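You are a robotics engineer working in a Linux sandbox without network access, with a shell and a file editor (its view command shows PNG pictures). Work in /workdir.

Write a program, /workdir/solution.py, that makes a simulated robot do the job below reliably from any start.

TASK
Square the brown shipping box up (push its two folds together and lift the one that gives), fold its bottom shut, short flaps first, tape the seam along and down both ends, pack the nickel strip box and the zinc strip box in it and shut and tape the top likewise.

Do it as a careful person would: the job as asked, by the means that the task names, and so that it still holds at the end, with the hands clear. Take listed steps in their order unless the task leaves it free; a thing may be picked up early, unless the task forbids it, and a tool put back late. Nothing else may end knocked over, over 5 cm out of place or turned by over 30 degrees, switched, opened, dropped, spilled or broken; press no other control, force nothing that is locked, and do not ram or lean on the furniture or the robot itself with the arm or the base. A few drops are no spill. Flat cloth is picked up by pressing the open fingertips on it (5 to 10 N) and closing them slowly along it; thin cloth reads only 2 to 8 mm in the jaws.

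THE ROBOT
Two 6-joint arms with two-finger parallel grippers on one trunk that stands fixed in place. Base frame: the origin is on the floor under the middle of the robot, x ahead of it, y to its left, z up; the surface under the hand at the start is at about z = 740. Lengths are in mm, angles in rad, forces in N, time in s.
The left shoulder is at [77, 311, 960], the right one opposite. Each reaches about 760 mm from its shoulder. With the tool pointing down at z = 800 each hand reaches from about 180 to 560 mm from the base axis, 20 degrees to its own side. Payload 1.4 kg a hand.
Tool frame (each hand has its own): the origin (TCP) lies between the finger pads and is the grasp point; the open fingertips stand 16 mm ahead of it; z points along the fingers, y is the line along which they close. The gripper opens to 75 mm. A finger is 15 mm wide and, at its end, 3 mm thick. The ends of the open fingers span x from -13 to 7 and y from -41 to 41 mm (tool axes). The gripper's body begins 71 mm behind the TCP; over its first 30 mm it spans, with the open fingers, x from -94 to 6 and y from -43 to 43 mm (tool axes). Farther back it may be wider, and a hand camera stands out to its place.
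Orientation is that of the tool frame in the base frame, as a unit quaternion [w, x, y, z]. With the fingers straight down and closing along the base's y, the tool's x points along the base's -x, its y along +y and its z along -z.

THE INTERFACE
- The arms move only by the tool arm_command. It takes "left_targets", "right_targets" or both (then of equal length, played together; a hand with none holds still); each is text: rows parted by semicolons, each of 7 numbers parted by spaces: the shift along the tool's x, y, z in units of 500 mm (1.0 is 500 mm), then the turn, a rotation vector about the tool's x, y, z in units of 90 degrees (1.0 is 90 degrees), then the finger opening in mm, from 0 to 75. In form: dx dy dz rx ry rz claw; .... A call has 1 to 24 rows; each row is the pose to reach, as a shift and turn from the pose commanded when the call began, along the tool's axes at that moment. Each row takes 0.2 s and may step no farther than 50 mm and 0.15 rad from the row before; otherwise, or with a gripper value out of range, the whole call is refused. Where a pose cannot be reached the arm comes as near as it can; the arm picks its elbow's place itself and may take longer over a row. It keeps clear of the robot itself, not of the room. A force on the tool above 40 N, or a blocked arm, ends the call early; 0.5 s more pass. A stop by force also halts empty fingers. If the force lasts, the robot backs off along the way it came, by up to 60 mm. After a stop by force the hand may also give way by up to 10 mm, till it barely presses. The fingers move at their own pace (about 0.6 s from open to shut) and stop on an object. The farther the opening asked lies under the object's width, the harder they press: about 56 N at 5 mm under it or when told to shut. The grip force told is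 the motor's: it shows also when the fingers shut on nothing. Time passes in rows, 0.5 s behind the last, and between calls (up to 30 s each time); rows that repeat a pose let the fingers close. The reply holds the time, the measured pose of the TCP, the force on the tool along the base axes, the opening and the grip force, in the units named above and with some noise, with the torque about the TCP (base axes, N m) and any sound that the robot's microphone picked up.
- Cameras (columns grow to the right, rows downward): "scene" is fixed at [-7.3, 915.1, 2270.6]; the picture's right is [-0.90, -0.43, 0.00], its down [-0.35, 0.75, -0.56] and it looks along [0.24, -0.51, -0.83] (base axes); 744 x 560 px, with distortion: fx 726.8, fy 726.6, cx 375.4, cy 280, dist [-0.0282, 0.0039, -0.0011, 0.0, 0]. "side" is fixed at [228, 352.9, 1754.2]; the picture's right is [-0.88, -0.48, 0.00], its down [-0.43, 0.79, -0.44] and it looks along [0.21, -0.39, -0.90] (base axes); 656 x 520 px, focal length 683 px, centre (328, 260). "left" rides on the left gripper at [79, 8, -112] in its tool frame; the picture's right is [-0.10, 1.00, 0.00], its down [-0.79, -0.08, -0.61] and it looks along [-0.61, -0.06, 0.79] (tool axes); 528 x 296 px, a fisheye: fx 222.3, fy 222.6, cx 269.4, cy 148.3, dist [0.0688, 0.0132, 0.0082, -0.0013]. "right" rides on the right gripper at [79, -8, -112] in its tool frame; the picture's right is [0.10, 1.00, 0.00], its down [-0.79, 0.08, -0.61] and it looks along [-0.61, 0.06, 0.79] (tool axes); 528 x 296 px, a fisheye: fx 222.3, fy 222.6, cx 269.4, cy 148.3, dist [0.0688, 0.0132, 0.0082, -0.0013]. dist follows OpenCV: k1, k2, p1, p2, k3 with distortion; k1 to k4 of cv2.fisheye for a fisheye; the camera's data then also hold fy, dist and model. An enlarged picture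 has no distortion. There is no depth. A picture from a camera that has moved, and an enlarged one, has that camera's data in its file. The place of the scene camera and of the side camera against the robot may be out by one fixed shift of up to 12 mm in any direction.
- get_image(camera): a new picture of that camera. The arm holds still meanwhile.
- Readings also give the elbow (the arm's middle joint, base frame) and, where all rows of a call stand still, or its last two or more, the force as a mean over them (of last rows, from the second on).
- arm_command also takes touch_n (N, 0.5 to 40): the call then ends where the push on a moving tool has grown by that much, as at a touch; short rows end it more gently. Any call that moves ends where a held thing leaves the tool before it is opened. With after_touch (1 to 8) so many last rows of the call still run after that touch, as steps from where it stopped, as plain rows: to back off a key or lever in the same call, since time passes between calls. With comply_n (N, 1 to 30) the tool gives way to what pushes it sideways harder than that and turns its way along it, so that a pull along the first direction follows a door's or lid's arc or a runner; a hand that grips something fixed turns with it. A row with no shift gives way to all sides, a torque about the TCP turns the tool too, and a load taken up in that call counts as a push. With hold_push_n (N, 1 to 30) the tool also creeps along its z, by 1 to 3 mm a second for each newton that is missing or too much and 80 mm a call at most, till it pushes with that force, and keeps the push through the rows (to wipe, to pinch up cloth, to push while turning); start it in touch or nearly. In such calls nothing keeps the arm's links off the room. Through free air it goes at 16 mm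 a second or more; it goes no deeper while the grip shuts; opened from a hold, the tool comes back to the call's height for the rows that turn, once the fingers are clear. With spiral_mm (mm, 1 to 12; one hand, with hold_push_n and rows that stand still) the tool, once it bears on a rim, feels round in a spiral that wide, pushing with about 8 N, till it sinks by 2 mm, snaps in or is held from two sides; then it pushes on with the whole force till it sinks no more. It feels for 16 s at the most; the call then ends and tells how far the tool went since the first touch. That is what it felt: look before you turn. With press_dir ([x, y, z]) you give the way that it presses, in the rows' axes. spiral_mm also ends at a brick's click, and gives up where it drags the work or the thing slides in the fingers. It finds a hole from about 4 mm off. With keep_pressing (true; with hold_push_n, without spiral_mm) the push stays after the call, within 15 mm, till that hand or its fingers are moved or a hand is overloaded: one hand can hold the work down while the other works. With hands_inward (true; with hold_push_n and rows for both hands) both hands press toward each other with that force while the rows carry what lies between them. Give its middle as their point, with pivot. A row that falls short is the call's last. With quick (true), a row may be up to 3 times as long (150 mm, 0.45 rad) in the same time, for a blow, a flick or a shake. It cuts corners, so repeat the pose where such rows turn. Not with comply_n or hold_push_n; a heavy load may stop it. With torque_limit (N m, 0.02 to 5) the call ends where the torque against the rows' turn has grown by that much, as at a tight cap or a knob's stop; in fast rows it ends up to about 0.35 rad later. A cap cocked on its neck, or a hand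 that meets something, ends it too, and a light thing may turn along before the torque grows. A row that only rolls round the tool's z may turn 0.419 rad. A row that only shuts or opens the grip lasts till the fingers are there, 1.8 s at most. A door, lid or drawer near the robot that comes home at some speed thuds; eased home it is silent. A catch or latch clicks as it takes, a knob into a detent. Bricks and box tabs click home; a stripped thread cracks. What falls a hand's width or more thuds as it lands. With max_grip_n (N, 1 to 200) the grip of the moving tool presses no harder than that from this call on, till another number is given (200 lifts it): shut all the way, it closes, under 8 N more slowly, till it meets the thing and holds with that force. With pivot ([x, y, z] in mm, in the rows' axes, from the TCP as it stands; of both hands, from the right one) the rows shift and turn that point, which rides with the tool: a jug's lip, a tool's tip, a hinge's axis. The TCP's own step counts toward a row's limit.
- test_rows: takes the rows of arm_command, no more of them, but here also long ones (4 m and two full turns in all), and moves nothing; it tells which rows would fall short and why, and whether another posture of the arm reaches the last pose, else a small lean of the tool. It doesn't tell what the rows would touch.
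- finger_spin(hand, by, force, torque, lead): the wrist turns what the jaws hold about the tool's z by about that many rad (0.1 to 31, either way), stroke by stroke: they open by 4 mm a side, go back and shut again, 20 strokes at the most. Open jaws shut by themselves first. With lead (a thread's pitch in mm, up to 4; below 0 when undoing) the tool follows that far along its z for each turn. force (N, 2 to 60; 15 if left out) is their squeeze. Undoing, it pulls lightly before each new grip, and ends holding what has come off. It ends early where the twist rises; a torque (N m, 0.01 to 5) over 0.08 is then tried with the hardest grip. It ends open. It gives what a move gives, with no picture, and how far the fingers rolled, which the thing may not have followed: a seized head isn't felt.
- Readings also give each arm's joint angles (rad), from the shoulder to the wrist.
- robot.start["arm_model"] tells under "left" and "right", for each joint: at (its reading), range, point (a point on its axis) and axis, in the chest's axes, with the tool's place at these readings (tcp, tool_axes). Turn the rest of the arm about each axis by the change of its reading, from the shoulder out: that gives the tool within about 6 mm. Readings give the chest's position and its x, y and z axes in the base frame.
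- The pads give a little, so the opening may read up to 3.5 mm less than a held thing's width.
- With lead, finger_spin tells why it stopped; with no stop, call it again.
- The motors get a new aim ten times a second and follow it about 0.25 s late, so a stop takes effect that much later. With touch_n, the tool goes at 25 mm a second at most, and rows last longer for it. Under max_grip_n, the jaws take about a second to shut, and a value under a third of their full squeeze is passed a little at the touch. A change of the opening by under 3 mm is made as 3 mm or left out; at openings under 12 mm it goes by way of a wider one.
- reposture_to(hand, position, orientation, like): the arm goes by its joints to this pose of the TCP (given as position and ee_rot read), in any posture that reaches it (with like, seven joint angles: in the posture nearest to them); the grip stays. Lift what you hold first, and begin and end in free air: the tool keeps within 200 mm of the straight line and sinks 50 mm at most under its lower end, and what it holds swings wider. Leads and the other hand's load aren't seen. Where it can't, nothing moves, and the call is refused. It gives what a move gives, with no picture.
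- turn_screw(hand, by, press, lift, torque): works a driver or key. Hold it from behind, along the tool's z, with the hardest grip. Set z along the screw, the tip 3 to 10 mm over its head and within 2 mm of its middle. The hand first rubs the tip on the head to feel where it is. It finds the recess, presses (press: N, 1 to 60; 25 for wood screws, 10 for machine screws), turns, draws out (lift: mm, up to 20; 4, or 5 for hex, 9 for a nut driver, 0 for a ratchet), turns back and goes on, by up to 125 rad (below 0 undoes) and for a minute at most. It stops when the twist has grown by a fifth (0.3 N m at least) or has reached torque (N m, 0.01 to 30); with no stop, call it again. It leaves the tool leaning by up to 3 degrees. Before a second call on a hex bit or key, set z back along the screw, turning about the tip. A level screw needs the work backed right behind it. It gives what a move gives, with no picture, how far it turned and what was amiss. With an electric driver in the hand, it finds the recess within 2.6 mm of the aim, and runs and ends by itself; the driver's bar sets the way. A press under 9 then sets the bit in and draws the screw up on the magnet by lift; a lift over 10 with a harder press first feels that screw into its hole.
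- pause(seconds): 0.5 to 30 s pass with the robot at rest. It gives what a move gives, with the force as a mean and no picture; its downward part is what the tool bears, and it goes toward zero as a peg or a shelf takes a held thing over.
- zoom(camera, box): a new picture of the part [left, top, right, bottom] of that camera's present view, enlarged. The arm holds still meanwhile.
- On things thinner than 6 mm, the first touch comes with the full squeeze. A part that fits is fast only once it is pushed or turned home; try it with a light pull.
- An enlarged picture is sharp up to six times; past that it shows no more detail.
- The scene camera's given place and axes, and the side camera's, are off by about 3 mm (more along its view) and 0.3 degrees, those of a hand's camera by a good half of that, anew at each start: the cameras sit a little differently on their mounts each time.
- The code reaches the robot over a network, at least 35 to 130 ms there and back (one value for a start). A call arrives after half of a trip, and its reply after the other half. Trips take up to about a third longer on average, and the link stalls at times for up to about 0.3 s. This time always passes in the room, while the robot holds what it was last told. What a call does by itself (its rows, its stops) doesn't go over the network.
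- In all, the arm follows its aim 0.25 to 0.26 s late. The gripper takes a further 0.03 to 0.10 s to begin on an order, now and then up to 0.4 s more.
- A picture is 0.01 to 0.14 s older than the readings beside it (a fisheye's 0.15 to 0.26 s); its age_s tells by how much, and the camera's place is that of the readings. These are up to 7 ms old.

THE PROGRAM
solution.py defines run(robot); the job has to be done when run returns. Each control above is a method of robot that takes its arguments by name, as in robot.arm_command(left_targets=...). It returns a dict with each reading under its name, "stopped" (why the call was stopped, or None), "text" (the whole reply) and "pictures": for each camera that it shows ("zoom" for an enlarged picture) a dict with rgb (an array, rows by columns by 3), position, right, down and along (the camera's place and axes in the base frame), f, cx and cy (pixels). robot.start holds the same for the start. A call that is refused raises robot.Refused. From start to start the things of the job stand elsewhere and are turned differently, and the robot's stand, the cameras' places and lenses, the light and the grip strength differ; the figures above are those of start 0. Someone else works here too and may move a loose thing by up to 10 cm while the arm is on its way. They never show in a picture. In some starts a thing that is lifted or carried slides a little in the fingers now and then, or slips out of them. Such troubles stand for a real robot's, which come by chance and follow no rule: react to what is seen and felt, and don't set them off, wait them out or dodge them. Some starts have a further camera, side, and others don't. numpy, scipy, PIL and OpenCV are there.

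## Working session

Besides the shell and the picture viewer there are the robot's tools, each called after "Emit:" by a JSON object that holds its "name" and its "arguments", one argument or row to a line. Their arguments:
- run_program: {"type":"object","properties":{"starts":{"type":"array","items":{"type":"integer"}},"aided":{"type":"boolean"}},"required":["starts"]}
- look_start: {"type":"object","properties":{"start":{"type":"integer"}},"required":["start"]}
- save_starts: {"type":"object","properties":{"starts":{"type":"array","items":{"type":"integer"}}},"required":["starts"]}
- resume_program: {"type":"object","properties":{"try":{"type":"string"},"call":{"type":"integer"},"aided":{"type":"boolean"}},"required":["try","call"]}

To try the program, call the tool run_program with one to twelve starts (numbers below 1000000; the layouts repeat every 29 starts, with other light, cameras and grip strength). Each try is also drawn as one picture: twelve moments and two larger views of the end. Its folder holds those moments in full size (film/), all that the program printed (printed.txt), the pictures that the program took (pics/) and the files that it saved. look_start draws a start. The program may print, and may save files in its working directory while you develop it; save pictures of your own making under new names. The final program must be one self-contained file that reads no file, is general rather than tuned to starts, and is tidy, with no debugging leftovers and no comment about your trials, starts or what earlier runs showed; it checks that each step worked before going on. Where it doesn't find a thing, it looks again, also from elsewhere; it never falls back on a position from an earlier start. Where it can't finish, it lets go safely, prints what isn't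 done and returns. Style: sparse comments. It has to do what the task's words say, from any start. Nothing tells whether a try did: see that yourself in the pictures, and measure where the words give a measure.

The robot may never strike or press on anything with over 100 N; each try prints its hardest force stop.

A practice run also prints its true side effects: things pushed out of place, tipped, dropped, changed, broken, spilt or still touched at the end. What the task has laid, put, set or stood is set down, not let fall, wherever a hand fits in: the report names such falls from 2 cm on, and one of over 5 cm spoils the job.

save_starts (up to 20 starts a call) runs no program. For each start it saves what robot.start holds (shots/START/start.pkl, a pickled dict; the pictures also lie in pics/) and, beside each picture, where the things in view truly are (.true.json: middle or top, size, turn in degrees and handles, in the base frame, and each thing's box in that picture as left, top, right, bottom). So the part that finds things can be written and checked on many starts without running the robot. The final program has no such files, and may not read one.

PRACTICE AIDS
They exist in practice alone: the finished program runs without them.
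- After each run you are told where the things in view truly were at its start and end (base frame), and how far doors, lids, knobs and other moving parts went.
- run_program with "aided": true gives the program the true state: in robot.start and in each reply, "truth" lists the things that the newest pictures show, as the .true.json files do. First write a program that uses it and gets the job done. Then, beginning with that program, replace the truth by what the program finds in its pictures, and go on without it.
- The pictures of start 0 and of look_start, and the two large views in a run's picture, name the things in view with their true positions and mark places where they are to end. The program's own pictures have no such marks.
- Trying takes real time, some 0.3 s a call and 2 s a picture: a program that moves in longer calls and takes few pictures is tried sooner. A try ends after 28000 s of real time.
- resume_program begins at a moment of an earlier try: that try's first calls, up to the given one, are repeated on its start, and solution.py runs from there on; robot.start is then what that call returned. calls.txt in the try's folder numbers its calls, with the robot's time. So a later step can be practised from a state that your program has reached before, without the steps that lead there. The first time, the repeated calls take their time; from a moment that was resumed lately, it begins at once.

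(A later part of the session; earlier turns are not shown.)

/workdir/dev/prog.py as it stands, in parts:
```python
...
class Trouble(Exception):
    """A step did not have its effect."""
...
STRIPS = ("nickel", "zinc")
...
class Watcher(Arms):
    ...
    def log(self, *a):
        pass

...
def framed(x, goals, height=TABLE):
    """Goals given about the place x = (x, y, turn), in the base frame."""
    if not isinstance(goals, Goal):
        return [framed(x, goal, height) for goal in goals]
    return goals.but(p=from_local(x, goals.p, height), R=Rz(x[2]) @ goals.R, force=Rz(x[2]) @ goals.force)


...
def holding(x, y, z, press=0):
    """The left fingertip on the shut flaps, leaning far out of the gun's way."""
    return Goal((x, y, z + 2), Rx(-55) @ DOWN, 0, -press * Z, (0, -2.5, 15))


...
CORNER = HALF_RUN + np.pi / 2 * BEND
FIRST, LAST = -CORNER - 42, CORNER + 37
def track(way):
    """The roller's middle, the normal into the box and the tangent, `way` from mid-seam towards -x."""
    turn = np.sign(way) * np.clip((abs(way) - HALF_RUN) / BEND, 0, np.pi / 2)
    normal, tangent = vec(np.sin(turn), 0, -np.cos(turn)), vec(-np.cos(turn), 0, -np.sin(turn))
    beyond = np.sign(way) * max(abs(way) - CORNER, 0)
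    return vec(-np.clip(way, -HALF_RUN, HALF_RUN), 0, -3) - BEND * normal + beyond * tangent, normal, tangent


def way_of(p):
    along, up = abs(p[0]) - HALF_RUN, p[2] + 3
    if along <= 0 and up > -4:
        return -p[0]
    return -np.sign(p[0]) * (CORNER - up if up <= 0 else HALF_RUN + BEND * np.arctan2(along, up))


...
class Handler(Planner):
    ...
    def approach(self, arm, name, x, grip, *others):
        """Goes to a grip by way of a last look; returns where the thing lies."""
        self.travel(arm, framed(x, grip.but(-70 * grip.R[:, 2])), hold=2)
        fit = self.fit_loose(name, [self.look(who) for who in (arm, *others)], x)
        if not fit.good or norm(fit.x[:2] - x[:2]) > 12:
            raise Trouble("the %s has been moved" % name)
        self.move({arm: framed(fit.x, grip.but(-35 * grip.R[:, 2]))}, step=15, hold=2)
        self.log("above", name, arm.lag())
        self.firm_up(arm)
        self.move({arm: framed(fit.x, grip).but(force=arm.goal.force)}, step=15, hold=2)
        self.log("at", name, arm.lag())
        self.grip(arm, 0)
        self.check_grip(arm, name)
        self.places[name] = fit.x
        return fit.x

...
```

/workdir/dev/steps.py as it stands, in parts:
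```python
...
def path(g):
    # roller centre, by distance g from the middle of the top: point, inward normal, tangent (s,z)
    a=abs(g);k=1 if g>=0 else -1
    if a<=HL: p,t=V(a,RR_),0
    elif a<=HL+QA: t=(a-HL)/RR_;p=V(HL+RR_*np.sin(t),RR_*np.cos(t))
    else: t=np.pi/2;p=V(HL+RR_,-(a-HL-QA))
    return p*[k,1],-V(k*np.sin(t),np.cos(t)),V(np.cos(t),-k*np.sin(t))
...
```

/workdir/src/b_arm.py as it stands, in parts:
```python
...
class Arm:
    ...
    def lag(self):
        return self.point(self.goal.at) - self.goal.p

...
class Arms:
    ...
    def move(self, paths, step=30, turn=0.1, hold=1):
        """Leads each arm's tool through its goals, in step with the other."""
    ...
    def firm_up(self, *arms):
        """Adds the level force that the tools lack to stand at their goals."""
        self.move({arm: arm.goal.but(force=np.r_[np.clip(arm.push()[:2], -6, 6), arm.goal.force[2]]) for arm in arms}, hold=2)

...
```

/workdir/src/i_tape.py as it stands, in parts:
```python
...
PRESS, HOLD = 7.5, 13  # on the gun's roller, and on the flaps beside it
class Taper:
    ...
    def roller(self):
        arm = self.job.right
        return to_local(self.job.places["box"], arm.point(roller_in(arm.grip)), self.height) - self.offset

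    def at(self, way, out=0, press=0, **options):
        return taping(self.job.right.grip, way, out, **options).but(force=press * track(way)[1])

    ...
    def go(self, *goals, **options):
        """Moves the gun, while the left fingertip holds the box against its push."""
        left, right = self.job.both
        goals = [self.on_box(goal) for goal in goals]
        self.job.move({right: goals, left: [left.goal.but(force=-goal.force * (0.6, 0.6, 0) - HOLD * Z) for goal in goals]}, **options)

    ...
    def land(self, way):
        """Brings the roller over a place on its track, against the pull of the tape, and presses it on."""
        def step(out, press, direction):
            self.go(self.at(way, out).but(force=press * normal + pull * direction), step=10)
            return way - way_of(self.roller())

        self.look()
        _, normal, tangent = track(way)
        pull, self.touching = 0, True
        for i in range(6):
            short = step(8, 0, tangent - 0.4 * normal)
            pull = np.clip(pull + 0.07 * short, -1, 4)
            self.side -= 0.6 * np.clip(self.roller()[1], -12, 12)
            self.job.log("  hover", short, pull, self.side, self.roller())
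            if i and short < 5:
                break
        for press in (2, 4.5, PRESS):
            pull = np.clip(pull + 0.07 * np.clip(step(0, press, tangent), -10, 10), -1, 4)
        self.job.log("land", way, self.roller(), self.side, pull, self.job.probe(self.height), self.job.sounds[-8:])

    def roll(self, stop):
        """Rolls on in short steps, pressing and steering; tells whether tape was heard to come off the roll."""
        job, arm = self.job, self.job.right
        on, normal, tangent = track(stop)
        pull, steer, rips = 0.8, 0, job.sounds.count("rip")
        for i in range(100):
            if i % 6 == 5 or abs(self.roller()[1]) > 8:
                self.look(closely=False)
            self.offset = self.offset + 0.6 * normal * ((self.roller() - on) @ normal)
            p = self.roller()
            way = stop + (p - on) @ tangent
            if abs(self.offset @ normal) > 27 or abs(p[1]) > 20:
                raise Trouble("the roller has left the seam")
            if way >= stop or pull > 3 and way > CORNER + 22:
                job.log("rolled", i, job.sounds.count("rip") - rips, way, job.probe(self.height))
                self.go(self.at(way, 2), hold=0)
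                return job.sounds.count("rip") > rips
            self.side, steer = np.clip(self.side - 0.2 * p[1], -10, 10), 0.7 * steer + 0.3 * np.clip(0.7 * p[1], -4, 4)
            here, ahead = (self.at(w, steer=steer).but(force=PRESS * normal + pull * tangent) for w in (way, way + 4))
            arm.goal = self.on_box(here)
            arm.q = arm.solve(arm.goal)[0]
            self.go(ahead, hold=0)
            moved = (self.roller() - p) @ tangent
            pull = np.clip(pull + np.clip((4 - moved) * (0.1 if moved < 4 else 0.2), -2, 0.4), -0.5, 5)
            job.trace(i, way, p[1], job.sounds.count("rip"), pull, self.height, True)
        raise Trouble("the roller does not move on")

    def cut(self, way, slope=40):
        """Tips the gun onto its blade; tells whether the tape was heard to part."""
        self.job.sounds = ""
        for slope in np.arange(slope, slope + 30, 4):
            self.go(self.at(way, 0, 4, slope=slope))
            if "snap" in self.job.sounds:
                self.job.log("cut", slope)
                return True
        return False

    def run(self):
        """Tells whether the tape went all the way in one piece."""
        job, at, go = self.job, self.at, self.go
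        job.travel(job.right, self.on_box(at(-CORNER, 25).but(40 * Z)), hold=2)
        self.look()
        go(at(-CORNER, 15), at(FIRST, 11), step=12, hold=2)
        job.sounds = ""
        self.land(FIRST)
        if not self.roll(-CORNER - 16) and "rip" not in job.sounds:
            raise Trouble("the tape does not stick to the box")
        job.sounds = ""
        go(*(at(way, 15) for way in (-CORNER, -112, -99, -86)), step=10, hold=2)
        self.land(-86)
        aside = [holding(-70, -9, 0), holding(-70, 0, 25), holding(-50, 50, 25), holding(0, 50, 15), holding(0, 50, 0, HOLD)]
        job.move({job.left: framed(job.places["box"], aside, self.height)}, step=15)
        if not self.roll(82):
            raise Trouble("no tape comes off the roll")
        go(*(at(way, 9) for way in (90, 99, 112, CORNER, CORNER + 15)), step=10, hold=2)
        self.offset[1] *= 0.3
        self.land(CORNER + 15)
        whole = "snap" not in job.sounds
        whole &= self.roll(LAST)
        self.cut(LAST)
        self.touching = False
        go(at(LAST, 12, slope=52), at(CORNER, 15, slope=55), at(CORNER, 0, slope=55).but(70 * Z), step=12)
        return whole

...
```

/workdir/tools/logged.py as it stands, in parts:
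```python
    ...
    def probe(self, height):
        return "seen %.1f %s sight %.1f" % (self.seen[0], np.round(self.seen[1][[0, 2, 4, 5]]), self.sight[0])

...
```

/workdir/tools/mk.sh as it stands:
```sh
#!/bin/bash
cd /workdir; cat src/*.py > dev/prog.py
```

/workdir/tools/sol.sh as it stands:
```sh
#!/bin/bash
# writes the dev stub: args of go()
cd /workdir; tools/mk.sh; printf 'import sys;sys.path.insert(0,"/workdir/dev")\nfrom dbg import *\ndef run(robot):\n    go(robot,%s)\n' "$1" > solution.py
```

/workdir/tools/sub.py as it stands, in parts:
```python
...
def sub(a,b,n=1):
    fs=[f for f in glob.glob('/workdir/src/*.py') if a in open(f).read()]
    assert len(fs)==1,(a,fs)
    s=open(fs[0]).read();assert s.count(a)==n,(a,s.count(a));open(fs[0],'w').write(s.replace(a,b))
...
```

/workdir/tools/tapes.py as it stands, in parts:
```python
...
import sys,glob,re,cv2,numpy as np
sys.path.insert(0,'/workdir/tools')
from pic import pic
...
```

```bash
cd /workdir && grep -n "STEP seal" runs/119_start213/log.txt | head; awk '/STEP seal/{c++} c==1' runs/119_start213/log.txt | cut -c1-170 | head -60; cat tools/f.sh tools/s.sh tools/sub.py; grep -n "def watch_box" -A22 src/e_look.py; grep -n "def firm_up" -A16 src/b_arm.py
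```

```text
62:185 STEP seal bottom
80:231 STEP seal bottom
105:333 STEP seal bottom
155:564 STEP seal bottom
206:784 STEP seal bottom
260:1028 STEP seal bottom
317:1267 STEP seal bottom
374:1506 STEP seal bottom
185 STEP seal bottom
190 confirm (-1.8,0.8,-0.3) 0.94 [[75 75] [64 68] [92 104]]
192 long 102.2
196 box bottom (414.8,-175.4,-5.3,88.1,29.6,78.0,40.1,78.0) 0.87 188
196 aside 6.6 84.8
201 box bottom (420.3,-161.8,-5.6,86.9,28.0,78.0,62.0,82.0) 0.62 124
201 TROUBLE the box has slid aside
210 box bottom (419.0,-162.4,-5.5,89.4,69.7,78.0,90.0,78.1) 0.53 184
210 box bottom (418.9,-163.4,-5.5,89.7,24.5,78.0,60.8,78.6) 0.75 263
210 box bottom (419.7,-165.3,-5.3,88.4,15.6,78.0,54.4,78.4) 0.83 279
210 site bottom (418.9,-183.8,-5.4,23.8) 12.9 19.6
210 STEP slide_box bottom
215 confirm (-2.7,1.5,-0.9) 0.74 [[42 60] [59 68] [70 102]]
219 pinch 69.1 (419.7,-165.6,-5.3)
221 swing (418.9,-183.8,-5.4,820.0) 0.55 (-0.5,0.0,-5.3)
231 box bottom (421.3,-188.2,-4.5,89.3,13.3,78.8,54.2,78.3) 0.88 325
231 box bottom (421.3,-188.1,-4.4,89.2,13.2,78.8,54.0,78.5) 0.89 328
231 site bottom (418.9,-183.8,-5.4,23.8) 16.7 19.6
f () 
{ 
    awk -v a=$2 -v b=$3 '{n=$1+0; if(n>0)c=n} c>=a&&c<=b' runs/$1/log.txt | grep -vE "${4:-^CK}" | sed 's/\.0\b//g; s/-0\b/0/g' | cut -c1-${W:-170}
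}
f "$@"
#!/bin/bash
# one-paragraph summary per start
cd /workdir; n=${RUN:-$(ls -d runs/*/ | sort -V | tail -1 | sed 's#runs/##; s/_.*//')}
for d in $(ls -d runs/${n}_* | sort -V); do echo -n "== $d: "; grep -E "whole False|STEP|TROUBLE|retry|FAILED|DONE|STOPPED|\*\* .*(stopped|thud|reach)" $d/log.txt | sed -E 's/^([0-9]+) STEP ([a-z_]+) (.).*/\1:\2/; s/ T front.*//; s/the commanded pose is now the measured one//; s/(reach [a-z]+).*: (the arm[^;]*).*/\1 \2/' | grep -v "\*\* .*stopped" | sed -E "s,a move was stopped: stopped in ,,; s,shift_box,sh,; s,fold_short,fs,; s,open_box,open,; s,stand_up,up,; s,turn_over,over," | cut -c1-${W:-110} | head -${N:-45} | tr '\n' '|'; echo; done
import glob
def sub(a,b,n=1):
    fs=[f for f in glob.glob('/workdir/src/*.py') if a in open(f).read()]
    assert len(fs)==1,(a,fs)
    s=open(fs[0]).read();assert s.count(a)==n,(a,s.count(a));open(fs[0],'w').write(s.replace(a,b))
def redef(name,text):
    import re
    for f in glob.glob('/workdir/src/*.py'):
        s=open(f).read();m=re.search(r'^( *)def %s\(.*?(?=\n+\1(?:def |@)|\n\n\n\S|\n*\Z)'%name,s,re.S|re.M)
        if m:
            open(f,'w').write(s[:m.start()]+text.strip('\n')+s[m.end():]);return
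    assert 0,name
178:    def watch_box(self):
179-        """Sees from the fixed camera whether the box has been dragged."""
180-        view = self.look("scene")
181-        view.play = 0 * view.play
182-        fit = self.refit_box([view], (5, 5, 1.2), (8, 6, 4, 3, 3))
183-        if fit.score > 0.45 and fit.matched > 30:
184-            self.places["box"] = fit.x
185-
186-    def contents(self, x):
187-        """The strip boxes that are seen in the open box, each with its extent along it."""
188-        view = self.gaze(self.left, vec(*x[:2], TABLE + 40), [(dx, dy, 300) for dx in (0, -40, -75) for dy in (0, 30, 55)])
189-        found = {}
190-        for name in STRIPS:
191-            points = (GRID[plan_view([view], name, TABLE + 40) > 0] - x[:2]) @ Rz(x[2])[:2, :2]
192-            points = points[(np.abs(points) < (LONG / 2, SHORT / 2)).all(1)]
193-            self.log("contents", name, len(points))
194-            if len(points) > 10:
195-                found[name] = np.percentile(points[:, 0], (4, 96))
196-        return found
197-
198-    def log(self, *a):
199-        pass
200-
241:    def firm_up(self, *arms):
242-        """Adds the level force that the tools lack to stand at their goals."""
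243-        self.move({arm: arm.goal.but(force=np.r_[np.clip(arm.push()[:2], -6, 6), arm.goal.force[2]]) for arm in arms}, hold=2)
244-
245-    def grip(self, arm, gap):
246-        self.move({arm: arm.goal.but(gap=gap)}, hold=4)
247-
248-    def anchor(self, arm):
249-        """Makes the commanded pose exactly known; for use in free air."""
250-        p, R = arm.chain.pose(arm.joints)
251-        try:
252-            self.call("reposture_to", hand=arm.name, position=p.tolist(), orientation=to_quaternion(R).tolist(),
253-                      like=np.insert(arm.joints, 2, 0).tolist())
254-        except self.robot.Refused:
255-            return
256-        arm.resync()
257-        arm.sent, arm.adrift = (p, R), False
```

```bash
cd /workdir && tools/f.sh 119_start213 333 800 | head -120
```

```text
333 box bottom (413.6,-179.2,-4.2,90.6,89,66,60.6,83.7) 0.66 218
333 box bottom (413.5,-180.8,-4.3,90.7,57.9,78.9,58.3,81.3) 0.78 256
333 box bottom (413.6,-180.4,-4.2,90.5,57.6,78.6,57.4,78.4) 0.79 257
333 site bottom (418.9,-183.8,-5.4,23.8) 18.7 19.6
333 STEP seal bottom
338 confirm (-1.9,2.4,0.1) 0.68 [[19 57] [49 58] [81 103]]
344 box bottom (410.4,-179,-4.3,90.7,90.5,83.1,94.9,84.8) 0.77 134
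344 shut (-6.6,19.5,-2.9) (-8.4,-21.2,0.9)
347 held (-70,-10.9,-3.8)
350 gun (434.9,-440.5,6.3) 0.80 176
353 gun (436.6,-438.3,6.1) 0.80 164
354 above gun (-7.5,2.9,-2.9)
356 at gun (6.1,-4.7,5.4)
370   hover 5 0.35 -1.59 (119.1,2.7,-50)
371   hover 3.6 0.60 -3.2 (122.4,2.6,-48.6)
374 land -167.7 (104.5,6.4,-47.1) -3.2 1.08 seen 1 [  4. -10.   3.  0.] sight 1 rip
383 -170/6 -167/5 -166/1 -162/1 -158/1 -161/6 P1/1 seen 1 [  3. -10.   3.   0.] sight 0.8
387 rolled 10 1 -139.5 seen 1 [  3. -10.   3.   0.] sight 0.8
393   hover 0.05 0.00 -4 (86.1,-6.8,25.4)
394   hover 1.11 0.08 -1.58 (87.1,-4.1,22.7)
397 land -86 (84.6,-15.2,-2.9) -1.58 0.53 seen 1 [ 2. -9.  3. 0.] sight 0.9 
410 -88/-19 -80/-5 -80/-4 -80/-2 -79/-1 -80/-1 P1/1.7 seen 1 [0. -9.  2. -1.] sight 1
419 -79/0 -78/0 -74/2 -71/3 -66/4 -63/4 P2/1.9 seen 1 [ 1. -9.  2. -1.] sight 0.8
428 -59/4 -54/3 -46/4 -39/2 -34/2 -29/3 P4/0.3 seen 1 [ 3. -9.  2. 0.] sight 0.8
437 -26/2 -21/2 -16/1 -14/1 -12/0 -9/2 P5/0.3 seen 1 [  4. -10.   3.  0.] sight 1
446 -6/-1 2/-1 7/-2 10/-3 12/-5 10/-4 P6/0.4 seen 0.9 [  6. -10.   3.  0.] sight 1
455 10/-5 12/-3 14/-3 16/-2 19/-1 21/-1 P7/1.3 seen 1 [  5. -10.   3.  0.] sight 1
464 24/-1 28/-1 31/-1 34/-1 38/0 39/2 P9/0.8 seen 1 [  5. -10.   3.  -1.] sight 1
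473 47/2 51/1 56/1 59/1 62/1 63/3 P10/0.3 seen 0.9 [  5. -10.   3.  0.] sight 0.9
481 rolled 53 11 84.4 seen 0.9 [  7. -10.   3.   0.] sight 0.8
487   hover 4.2 0.29 0.23 (-117,2.5,-13.8)
488   hover 1.82 0.42 0.16 (-119.5,0.1,-16.2)
491 land 140.7 (-99.7,-8.4,-13.1) 0.16 1.57 seen 1 [  5. -10.   4.   0.] sight 0.7 ipriprip
506 TROUBLE the roller has left the seam
507 ** snap 
512 down (5.1,-2.8,5.4) (0.7,0.2,0)
523 box bottom (439.4,-172.4,3.2,90.2,93.1,85.7,85.4,83.2) 0.80 256
523 box bottom (439.5,-173.1,3.6,90.1,77,78.9,81.8,85.4) 0.77 231
523 box bottom (439.1,-172.3,3.9,90.3,20,78,20,78.4) 0.58 181
523 site bottom (418.9,-183.8,-5.4,23.8) -22.8 19.6
523 STEP slide_box bottom
528 confirm (-2.2,1.1,0.6) 0.80 [[43 65] [54 61] [86 102]]
532 pinch 69.2 (439.3,-170.8,3.2)
534 swing (418.9,-183.8,-5.4,820) 0.45 (-11,0.6,-5.7)
544 box bottom (424.1,-184.3,-1.4,89.4,87.3,85.7,85.7,85.2) 0.81 254
544 box bottom (424.2,-184.4,-1.3,89.4,87,85.7,85.9,83.3) 0.81 251
544 site bottom (418.9,-183.8,-5.4,23.8) 2.26 19.6
544 STEP slide_box bottom
549 confirm (0.5,0.7,0.9) 0.79 [[46 64] [53 58] [70 91]]
553 pinch 68.9 (424.1,-182.8,-1.4)
554 swing (415.8,-183.4,-7.8,820) 0.38 (-7.2,1,-3.2)
564 box bottom (420.8,-184.4,-6.3,89.9,86.4,85.7,84.6,85.6) 0.82 266
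564 box bottom (420.5,-184.6,-6,90,86.7,85.7,84.8,85.6) 0.82 308
564 site bottom (418.9,-183.8,-5.4,23.8) 18.8 19.6
564 STEP seal bottom
569 confirm (-2.1,0.4,0) 0.81 [[47 78] [72 77] [90 104]]
575 box bottom (418.3,-183.6,-6.7,90.4,90.4,80.8,90,83.2) 0.72 132
575 shut (-9.8,29.1,-3.8) (-8.6,-26,-1)
578 held (-73.4,-5.4,-3.8)
581 gun (430.9,-442.3,6.7) 0.78 164
584 gun (432.7,-440.5,6.6) 0.78 154
585 above gun (-6.4,3.7,-2.5)
587 at gun (7,-4.1,4.4)
601   hover -7.1 0.50 -2.03 (128.5,3.4,-37.9)
602   hover -5.8 0.90 -2.83 (126.8,1.3,-39.2)
605 land -167.7 (106.7,3.1,-51) -2.83 0.58 seen 1 [  3. -10.   2.  0.] sight 0.9 rip
614 -174/3 -167/1 -165/2 -165/2 -165/3 -170/0 P2/1.9 seen 1 [ 3. -9.  2.  1.] sight 0.8
623 -169/1 -168/1 -163/1 -160/1 -153/1 -148/0 P3/0.9 seen 1 [  3. -10.   3.   1.] sight 0.8
624 rolled 13 2 -137.8 seen 1 [  3. -10.   3.   1.] sight 0.8
630   hover 4.3 0.30 -1.64 (90.3,-7.1,25.5)
631   hover 0.52 0.26 -1.21 (85.5,0.7,22.9)
634 land -86 (79.1,-7.1,2.4) -1.21 -1.00 seen 1 [ 2. -9.  2. 0.] sight 0.9 rip
644 -79/-8 -69/-4 -67/-3 -67/-3 -67/-3 -70/-5 P2/0.5 seen 1 [ 0. -9.  2. -1.] sight 0.8
653 -64/1 -60/2 -60/2 -60/2 -58/2 -58/2 P2/2 seen 1 [ 1. -9.  1. -1.] sight 0.7
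662 -55/3 -52/2 -46/3 -37/3 -29/1 -25/3 P4/0.3 seen 1 [  3. -10.   2.  0.] sight 0.8
671 -23/2 -21/0 -16/0 -14/0 -11/0 -8/1 P5/0.6 seen 1 [  4. -10.   2.  0.] sight 0.9
680 -4/0 2/-1 5/-2 9/-2 12/-2 16/0 P7/0.1 seen 1 [  5. -10.   2.  0.] sight 1
689 19/-2 25/-1 29/-1 33/-1 36/-1 36/0 P8/0 seen 1 [  5. -10.   3.  0.] sight 1
698 39/-2 41/-1 45/0 49/0 54/0 57/-1 P10/0.2 seen 0.9 [  5. -10.   2.  0.] sight 1
706 rolled 47 10 83.2 seen 1 [  5. -10.   2.  0.] sight 0.8
712   hover 3.5 0.24 -1.21 (-118.4,4.5,-14.5)
713   hover 0.85 0.30 -1.37 (-119.2,0.3,-17.2)
716 land 140.7 (-102.9,-5,-11.9) -1.37 1.35 seen 1 [  5. -10.   3.  0.] sight 0 ipriprip
725 135/-5 140/-7 145/-4 149/-3 145/-4 158/4 P13/1 seen 0.9 [  7. -11.   4.  -1.] sight 0.8
726 TROUBLE the roller has left the seam
727 ** snap 
732 down (6.2,-3.4,7.7) (0.4,0.4,0)
743 box bottom (435.8,-181.4,0.8,89.6,93.7,80.8,86.7,85.4) 0.83 254
743 box bottom (436.1,-182.4,0.8,89.5,75.7,85.5,77.4,85.4) 0.80 238
743 box bottom (435.7,-180.9,0.8,89.9,18.6,78,20,78.2) 0.60 180
743 site bottom (418.9,-183.8,-5.4,23.8) 0.85 19.6
743 STEP slide_box bottom
748 confirm (0.6,0.3,-1.2) 0.75 [[39 65] [54 60] [69 92]]
752 pinch 68.8 (435.8,-180.6,0.8)
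754 swing (418.9,-183.8,-5.4,820) 0.05 (-8.5,0.6,-4.1)
764 box bottom (422.9,-183.5,-2,89.4,87.6,84.8,85.3,86.3) 0.84 263
764 box bottom (423.2,-183.9,-2,89.5,88.1,84.9,86.4,86.4) 0.80 254
764 site bottom (418.9,-183.8,-5.4,23.8) 8.8 19.6
764 STEP slide_box bottom
769 confirm (0.4,1.3,0.8) 0.78 [[45 62] [55 60] [67 91]]
773 pinch 68.6 (422.9,-182.4,-2)
774 swing (416.5,-183.9,-7.4,820) 1.17 (-6.5,0.8,-1.9)
784 box bottom (422,-185.1,-6.5,90,86.1,85.3,84.7,86.8) 0.82 267
784 box bottom (421.7,-185.1,-6,90.1,86.6,85.4,84.9,86.7) 0.83 313
784 site bottom (418.9,-183.8,-5.4,23.8) 18.5 19.6
784 STEP seal bottom
789 confirm (-1.9,1,0.1) 0.79 [[40 77] [73 78] [90 102]]
795 box bottom (419.5,-183.3,-7,90.1,90.4,78,90.3,83.5) 0.77 141
795 shut (-8.4,27.5,-3.8) (-9.9,-26.9,0.6)
798 held (-74,-5.4,-3.9)
```

```bash
cd /workdir && cat > /tmp/e.py <<'EOF'
import sys;sys.path.insert(0,'/workdir/tools')
from sub import *
sub('''        self.log("above", name, arm.lag())
        self.firm_up(arm)
''','''        self.log("above", name, arm.lag())
        if name in STRIPS:
            self.firm_up(arm)
''')
sub('''        _, normal, tangent = track(way)
        pull, self.touching = 0, True''','''        on, normal, tangent = track(way)
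        pull, self.touching = 0, True''')
sub('''        for press in (2, 4.5, PRESS):
            pull = np.clip(pull + 0.07 * np.clip(step(0, press, tangent), -10, 10), -1, 4)
''','''        for press in (1, 1.5, 2, 4.5, PRESS):
            pull = np.clip(pull + 0.05 * np.clip(step(0, press, tangent), -10, 10), -1, 4)
            self.job.log("  touch", press, self.roller(), self.job.probe(self.height))
            if press < PRESS:
                self.offset = self.offset + normal * max((self.roller() - on) @ normal - 1, 0)
''')
sub('''                self.go(self.at(way, 2), hold=0)
                return job.sounds''','''                return job.sounds''')
sub('''    def cut(self, way''','''    def ease(self):
        self.go(self.at(way_of(self.roller()), 2), hold=0)

    def hold_at(self, *places):
        self.job.move({self.job.left: framed(self.job.places["box"], [holding(*place) for place in places], self.height)}, step=15)

    def cut(self, way''')
sub('''        job.sounds = ""
        go(*(at(way, 15) for way in (-CORNER, -112''','''        self.ease()
        job.sounds = ""
        go(*(at(way, 15) for way in (-CORNER, -112''')
sub('''        aside = [holding(-70, -9, 0), holding(-70, 0, 25), holding(-50, 50, 25), holding(0, 50, 15), holding(0, 50, 0, HOLD)]
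        job.move({job.left: framed(job.places["box"], aside, self.height)}, step=15)
        if not self.roll(82):
            raise Trouble("no tape comes off the roll")
''','''        self.hold_at((-70, -9, 0), (-70, 0, 25), (-50, 50, 25), (0, 50, 15), (0, 50, 0, HOLD))
        if not self.roll(82):
            raise Trouble("no tape comes off the roll")
        self.hold_at((0, 50, 0), (0, 45, 20), (10, 8, 20), (10, 5, 10), (10, 5, 0, HOLD))  # in line with the push to come
        self.ease()
''')
sub('''        whole &= self.roll(LAST)
''','''        whole &= self.roll(LAST)
        self.ease()
''')
EOF
python3 /tmp/e.py && sed -n 45,135p src/i_tape.py; sed -n 150,322p src/b_arm.py
```

```text
            self.offset[1] *= 0.9 if job.up == "bottom" else 0.35  # the low box shows few edges
        job.sight = fit.score, fit.matched, self.offset
        job.offset = self.offset

    def land(self, way):
        """Brings the roller over a place on its track, against the pull of the tape, and presses it on."""
        def step(out, press, direction):
            self.go(self.at(way, out).but(force=press * normal + pull * direction), step=10)
            return way - way_of(self.roller())

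        self.look()
        on, normal, tangent = track(way)
        pull, self.touching = 0, True
        for i in range(6):
            short = step(8, 0, tangent - 0.4 * normal)
            pull = np.clip(pull + 0.07 * short, -1, 4)
            self.side -= 0.6 * np.clip(self.roller()[1], -12, 12)
            self.job.log("  hover", short, pull, self.side, self.roller())
            if i and short < 5:
                break
        for press in (1, 1.5, 2, 4.5, PRESS):
            pull = np.clip(pull + 0.05 * np.clip(step(0, press, tangent), -10, 10), -1, 4)
            self.job.log("  touch", press, self.roller(), self.job.probe(self.height))
            if press < PRESS:
                self.offset = self.offset + normal * max((self.roller() - on) @ normal - 1, 0)
        self.job.log("land", way, self.roller(), self.side, pull, self.job.probe(self.height), self.job.sounds[-8:])

    def roll(self, stop):
        """Rolls on in short steps, pressing and steering; tells whether tape was heard to come off the roll."""
        job, arm = self.job, self.job.right
        on, normal, tangent = track(stop)
        pull, steer, rips = 0.8, 0, job.sounds.count("rip")
        for i in range(100):
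            if i % 6 == 5 or abs(self.roller()[1]) > 8:
                self.look(closely=False)
            self.offset = self.offset + 0.6 * normal * ((self.roller() - on) @ normal)
            p = self.roller()
            way = stop + (p - on) @ tangent
            if abs(self.offset @ normal) > 27 or abs(p[1]) > 20:
                raise Trouble("the roller has left the seam")
            if way >= stop or pull > 3 and way > CORNER + 22:
                job.log("rolled", i, job.sounds.count("rip") - rips, way, job.probe(self.height))
                return job.sounds.count("rip") > rips
            self.side, steer = np.clip(self.side - 0.2 * p[1], -10, 10), 0.7 * steer + 0.3 * np.clip(0.7 * p[1], -4, 4)
            here, ahead = (self.at(w, steer=steer).but(force=PRESS * normal + pull * tangent) for w in (way, way + 4))
            arm.goal = self.on_box(here)
            arm.q = arm.solve(arm.goal)[0]
            self.go(ahead, hold=0)
            moved = (self.roller() - p) @ tangent
            pull = np.clip(pull + np.clip((4 - moved) * (0.1 if moved < 4 else 0.2), -2, 0.4), -0.5, 5)
            job.trace(i, way, p[1], job.sounds.count("rip"), pull, self.height, True)
        raise Trouble("the roller does not move on")

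    def ease(self):
        self.go(self.at(way_of(self.roller()), 2), hold=0)

    def hold_at(self, *places):
        self.job.move({self.job.left: framed(self.job.places["box"], [holding(*place) for place in places], self.height)}, step=15)

    def cut(self, way, slope=40):
        """Tips the gun onto its blade; tells whether the tape was heard to part."""
        self.job.sounds = ""
        for slope in np.arange(slope, slope + 30, 4):
            self.go(self.at(way, 0, 4, slope=slope))
            if "snap" in self.job.sounds:
                self.job.log("cut", slope)
                return True
        return False

    def run(self):
        """Tells whether the tape went all the way in one piece."""
        job, at, go = self.job, self.at, self.go
        job.travel(job.right, self.on_box(at(-CORNER, 25).but(40 * Z)), hold=2)
        self.look()
        go(at(-CORNER, 15), at(FIRST, 11), step=12, hold=2)
        job.sounds = ""
        self.land(FIRST)
        if not self.roll(-CORNER - 16) and "rip" not in job.sounds:
            raise Trouble("the tape does not stick to the box")
        self.ease()
        job.sounds = ""
        go(*(at(way, 15) for way in (-CORNER, -112, -99, -86)), step=10, hold=2)
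        self.land(-86)
        self.hold_at((-70, -9, 0), (-70, 0, 25), (-50, 50, 25), (0, 50, 15), (0, 50, 0, HOLD))
        if not self.roll(82):
            raise Trouble("no tape comes off the roll")
        self.hold_at((0, 50, 0), (0, 45, 20), (10, 8, 20), (10, 5, 10), (10, 5, 0, HOLD))  # in line with the push to come
        self.ease()
        go(*(at(way, 9) for way in (90, 99, 112, CORNER, CORNER + 15)), step=10, hold=2)
        self.offset[1] *= 0.3
        self.land(CORNER + 15)
        J = np.cross(axes, p + R @ self.goal.at - points)
        return self.goal.force - np.linalg.solve(J.T @ (J / STIFFNESS[:, None]) / 1000, self.lag())


def between(p0, R0, p1, R1, t):
    return p0 + (p1 - p0) * t, rot(rotvec(R1 @ R0.T) * t) @ R0


def pieces(*ratios):
    return max(1, int(np.ceil(max(ratios) - 1e-6)))


def worst(margins):
    return -4 * np.log(np.exp(-np.clip(np.hstack(margins), -1000, 45) / 4).sum())


def best_of(options, margins):
    return max(options, key=lambda option: worst(margins(option)))


def optimum(options, steps, margins):
    """The best that a local search finds from the three best options."""
    def cost(x):
        return -worst(margins(vec(*x)))

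    results = [minimize(cost, x, method="Nelder-Mead", options={"maxfev": 160, "initial_simplex": np.vstack([x, x + np.diag(steps)])})
               for x in sorted(options, key=cost)[:3]]
    return min(results, key=lambda result: result.fun).x


class Arms:
    def __init__(self, robot):
        self.robot = robot
        self.left, self.right = Arm("left", robot.start), Arm("right", robot.start)
        self.both = (self.left, self.right)
        self.sounds = ""
        self.obstacles = {"shelf": [block((20, 0, 868), (152, 490, 40)), block((0, 0, 1200), (55, 55, 310))],
                          "table": [block((400, 0, TABLE - 100), (900, 1200, 100))]}

    def call(self, control, **arguments):
        reply = getattr(self.robot, control)(**arguments)
        if "left_position" in reply:
            for arm in self.both:
                arm.read(reply)
        self.sounds += str(reply.get("heard") or "")
        return reply

    def wait(self, seconds):
        for _ in range(pieces(seconds / 30)):
            self.call("pause", seconds=seconds / pieces(seconds / 30))

    def move(self, paths, step=30, turn=0.1, hold=1):
        """Leads each arm's tool through its goals, in step with the other."""
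        paths = {arm: [path] if isinstance(path, Goal) else path for arm, path in paths.items()}
        rows = {arm: [] for arm in paths}
        for i in range(max(map(len, paths.values()))):
            legs = {}
            for arm, path in paths.items():
                b, a = path[min(i, len(path) - 1)], arm.goal
                legs[arm] = a.but(p=a.tcp + a.R @ b.at), b.but(gap=a.gap if b.gap is None else b.gap)
            n = max(pieces(norm(b.p - a.p) / step, norm(rotvec(b.R @ a.R.T)) / turn, norm(b.force - a.force) / 2.5)
                    for a, b in legs.values())
            for t in np.arange(1, n + 1) / n:
                poses = {}
                for arm, (a, b) in legs.items():
                    goal = Goal(*between(a.p, a.R, b.p, b.R, t), b.gap, a.force + (b.force - a.force) * t, b.at)
                    poses[arm] = (*(rows[arm][-1][:2] if rows[arm] else arm.sent), *arm.command(goal))
                m = max(pieces(norm(p1 - p0) / 48, norm(rotvec(R1 @ R0.T)) / 0.145) for p0, R0, p1, R1 in poses.values())
                for arm in paths:
                    rows[arm] += [(*between(*poses[arm], (j + 1) / m), arm.goal.gap) for j in range(m)]
        self.send({arm: r + r[-1:] * hold for arm, r in rows.items()})

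    def send(self, rows):
        while count := min(map(len, rows.values())):
            count, targets = pieces(count / pieces(count / 24)), {}
            for arm, part in rows.items():
                p0, R0 = arm.sent
                lines = [np.r_[R0.T @ (p - p0) / 500, rotvec(R0.T @ R) / (np.pi / 2), gap] for p, R, gap in part[:count]]
                targets[arm.name + "_targets"] = "; ".join(" ".join("%.5f" % v for v in line) for line in lines)
            reply = self.call("arm_command", **targets)
            if reply["stopped"]:
                for arm in self.both:  # a stop resets the command of the resting arm, too
                    arm.sent, arm.adrift = arm.chain.pose(arm.joints), True
                    arm.resync()
                raise Trouble("a move was stopped: %s" % reply["stopped"])
            for arm, key in product(rows, reply):
                if key.startswith(arm.name) and "reach" in key:  # a row that falls short ends the call for both arms
                    arm.adrift, count = True, min(count, *map(int, re.findall(r"row (\d+)", reply[key]) or [count]))
            for arm, part in rows.items():
                arm.sent, rows[arm] = part[count - 1][:2], part[count:]

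    def firm_up(self, *arms):
        """Adds the level force that the tools lack to stand at their goals."""
        self.move({arm: arm.goal.but(force=np.r_[np.clip(arm.push()[:2], -6, 6), arm.goal.force[2]]) for arm in arms}, hold=2)

    def grip(self, arm, gap):
        self.move({arm: arm.goal.but(gap=gap)}, hold=4)

    def anchor(self, arm):
        """Makes the commanded pose exactly known; for use in free air."""
        p, R = arm.chain.pose(arm.joints)
        try:
            self.call("reposture_to", hand=arm.name, position=p.tolist(), orientation=to_quaternion(R).tolist(),
                      like=np.insert(arm.joints, 2, 0).tolist())
        except self.robot.Refused:
            return
        arm.resync()
        arm.sent, arm.adrift = (p, R), False

    def clearance(self, arm, postures, gap=None, ignore=()):
        gap = max(arm.gap, arm.goal.gap) if gap is None else gap
        points = np.vstack([arm.body(q, gap) for q in postures])
        room = distance(points, np.vstack([b for name, b in self.obstacles.items() if name not in ignore]))
        if "arm" not in ignore:
            other = self.right if arm is self.left else self.left
            room = np.minimum(room, norm(points[:, None] - other.body(other.q, other.gap), axis=2).min(1) - 30)
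        return np.minimum(room.reshape(len(postures), -1).min(1), [arm.fold(q) for q in postures])

    def margins(self, arm, goals, ignore=(), held=None):
        """How far the goals keep from joint limits and from obstacles, both in about millimetres."""
        postures, slacks = zip(*map(arm.solve, goals))
        before, arm.held = arm.held, arm.held if held is None else held
        room = self.clearance(arm, postures, max(goal.gap or 0 for goal in goals), ignore)
        arm.held = before
        return np.r_[2 * np.array(slacks), room]

    def eased(self, arm, goal):
        """The goal, with the hand leaning towards its shoulder as far as it must to get there."""
        axis = unit(cross(goal.p - arm.chain.points[0], Z))
        return max((goal.but(R=rot(axis * rad(a)) @ goal.R) for a in range(31)), key=lambda g: min(arm.solve(g)[1], 3))

    def home(self, arm):
        return Goal((290, 330 * arm.side, 1000), Ry(-15) @ DOWN)

    def travel(self, arm, goal, hold=1):
        """Goes to a goal by the joints, over or round what is in the way."""
        def detours(g):
            away = unit(arm.chain.points[0] * (1, 1, 0) - g.p * (1, 1, 0))
            shifts = (70 * Z, -70 * g.R[:, 2], 150 * Z + 30 * away, 60 * Z + 90 * away, 230 * Z + 70 * away)
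            return [[]] + [[q] for q, slack in (arm.solve(g.but(s)) for s in shifts) if slack > -12]

        def steps(route):
            return [a + (b - a) * t for a, b in zip(route, route[1:])
                    for n in [pieces(np.abs(b - a).max() / 0.09)] for t in np.arange(1, n + 1) / n]

        if arm.adrift:
            self.anchor(arm)
        end, home = arm.solve(goal)[0], arm.solve(self.home(arm))[0]
        gap = max(arm.gap, arm.goal.gap if goal.gap is None else goal.gap)
        routes = [[arm.q, *a, *m, *b, end] for m in ([], [home]) for a in detours(arm.goal) for b in detours(goal)]
        routes.sort(key=lambda route: np.abs(np.diff(route, axis=0)).max(1).sum() + 0.05 * len(route))
        near = np.minimum(self.clearance(arm, [arm.q, end], gap), 25) - 2
        best, best_room = None, -np.inf
        for path in map(steps, routes):
            rise = 3 * np.arange(len(path))
            room = (self.clearance(arm, path, gap) - np.minimum(22, np.minimum(near[0] + rise, near[1] + rise[::-1]))).min()
            if room > best_room:
                best, best_room = path, room
            if room >= 0:
                break
        way = [Goal(*arm.pose(q), goal.gap, at=(0, 0, 0)) for q in best[:-1]]
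        pace = 0.5 if arm.load else 1
        self.move({arm: way + [goal]}, step=48 * pace, turn=0.145 * pace, hold=hold)
        if arm.adrift or norm(arm.lag()) > 25:
            self.log("anchor", arm.name, arm.lag())
            self.anchor(arm)
            self.move({arm: goal}, hold=hold)

    def park(self, *arms):
        for arm in arms or self.both:
            self.travel(arm, self.home(arm))
```

```bash
cd /workdir && cp solution.py old/logged_119.py && tools/sol.sh "" && python3 -c "
import sys;sys.path.insert(0,'dev');import dbg"
```

```text
(no output)
```

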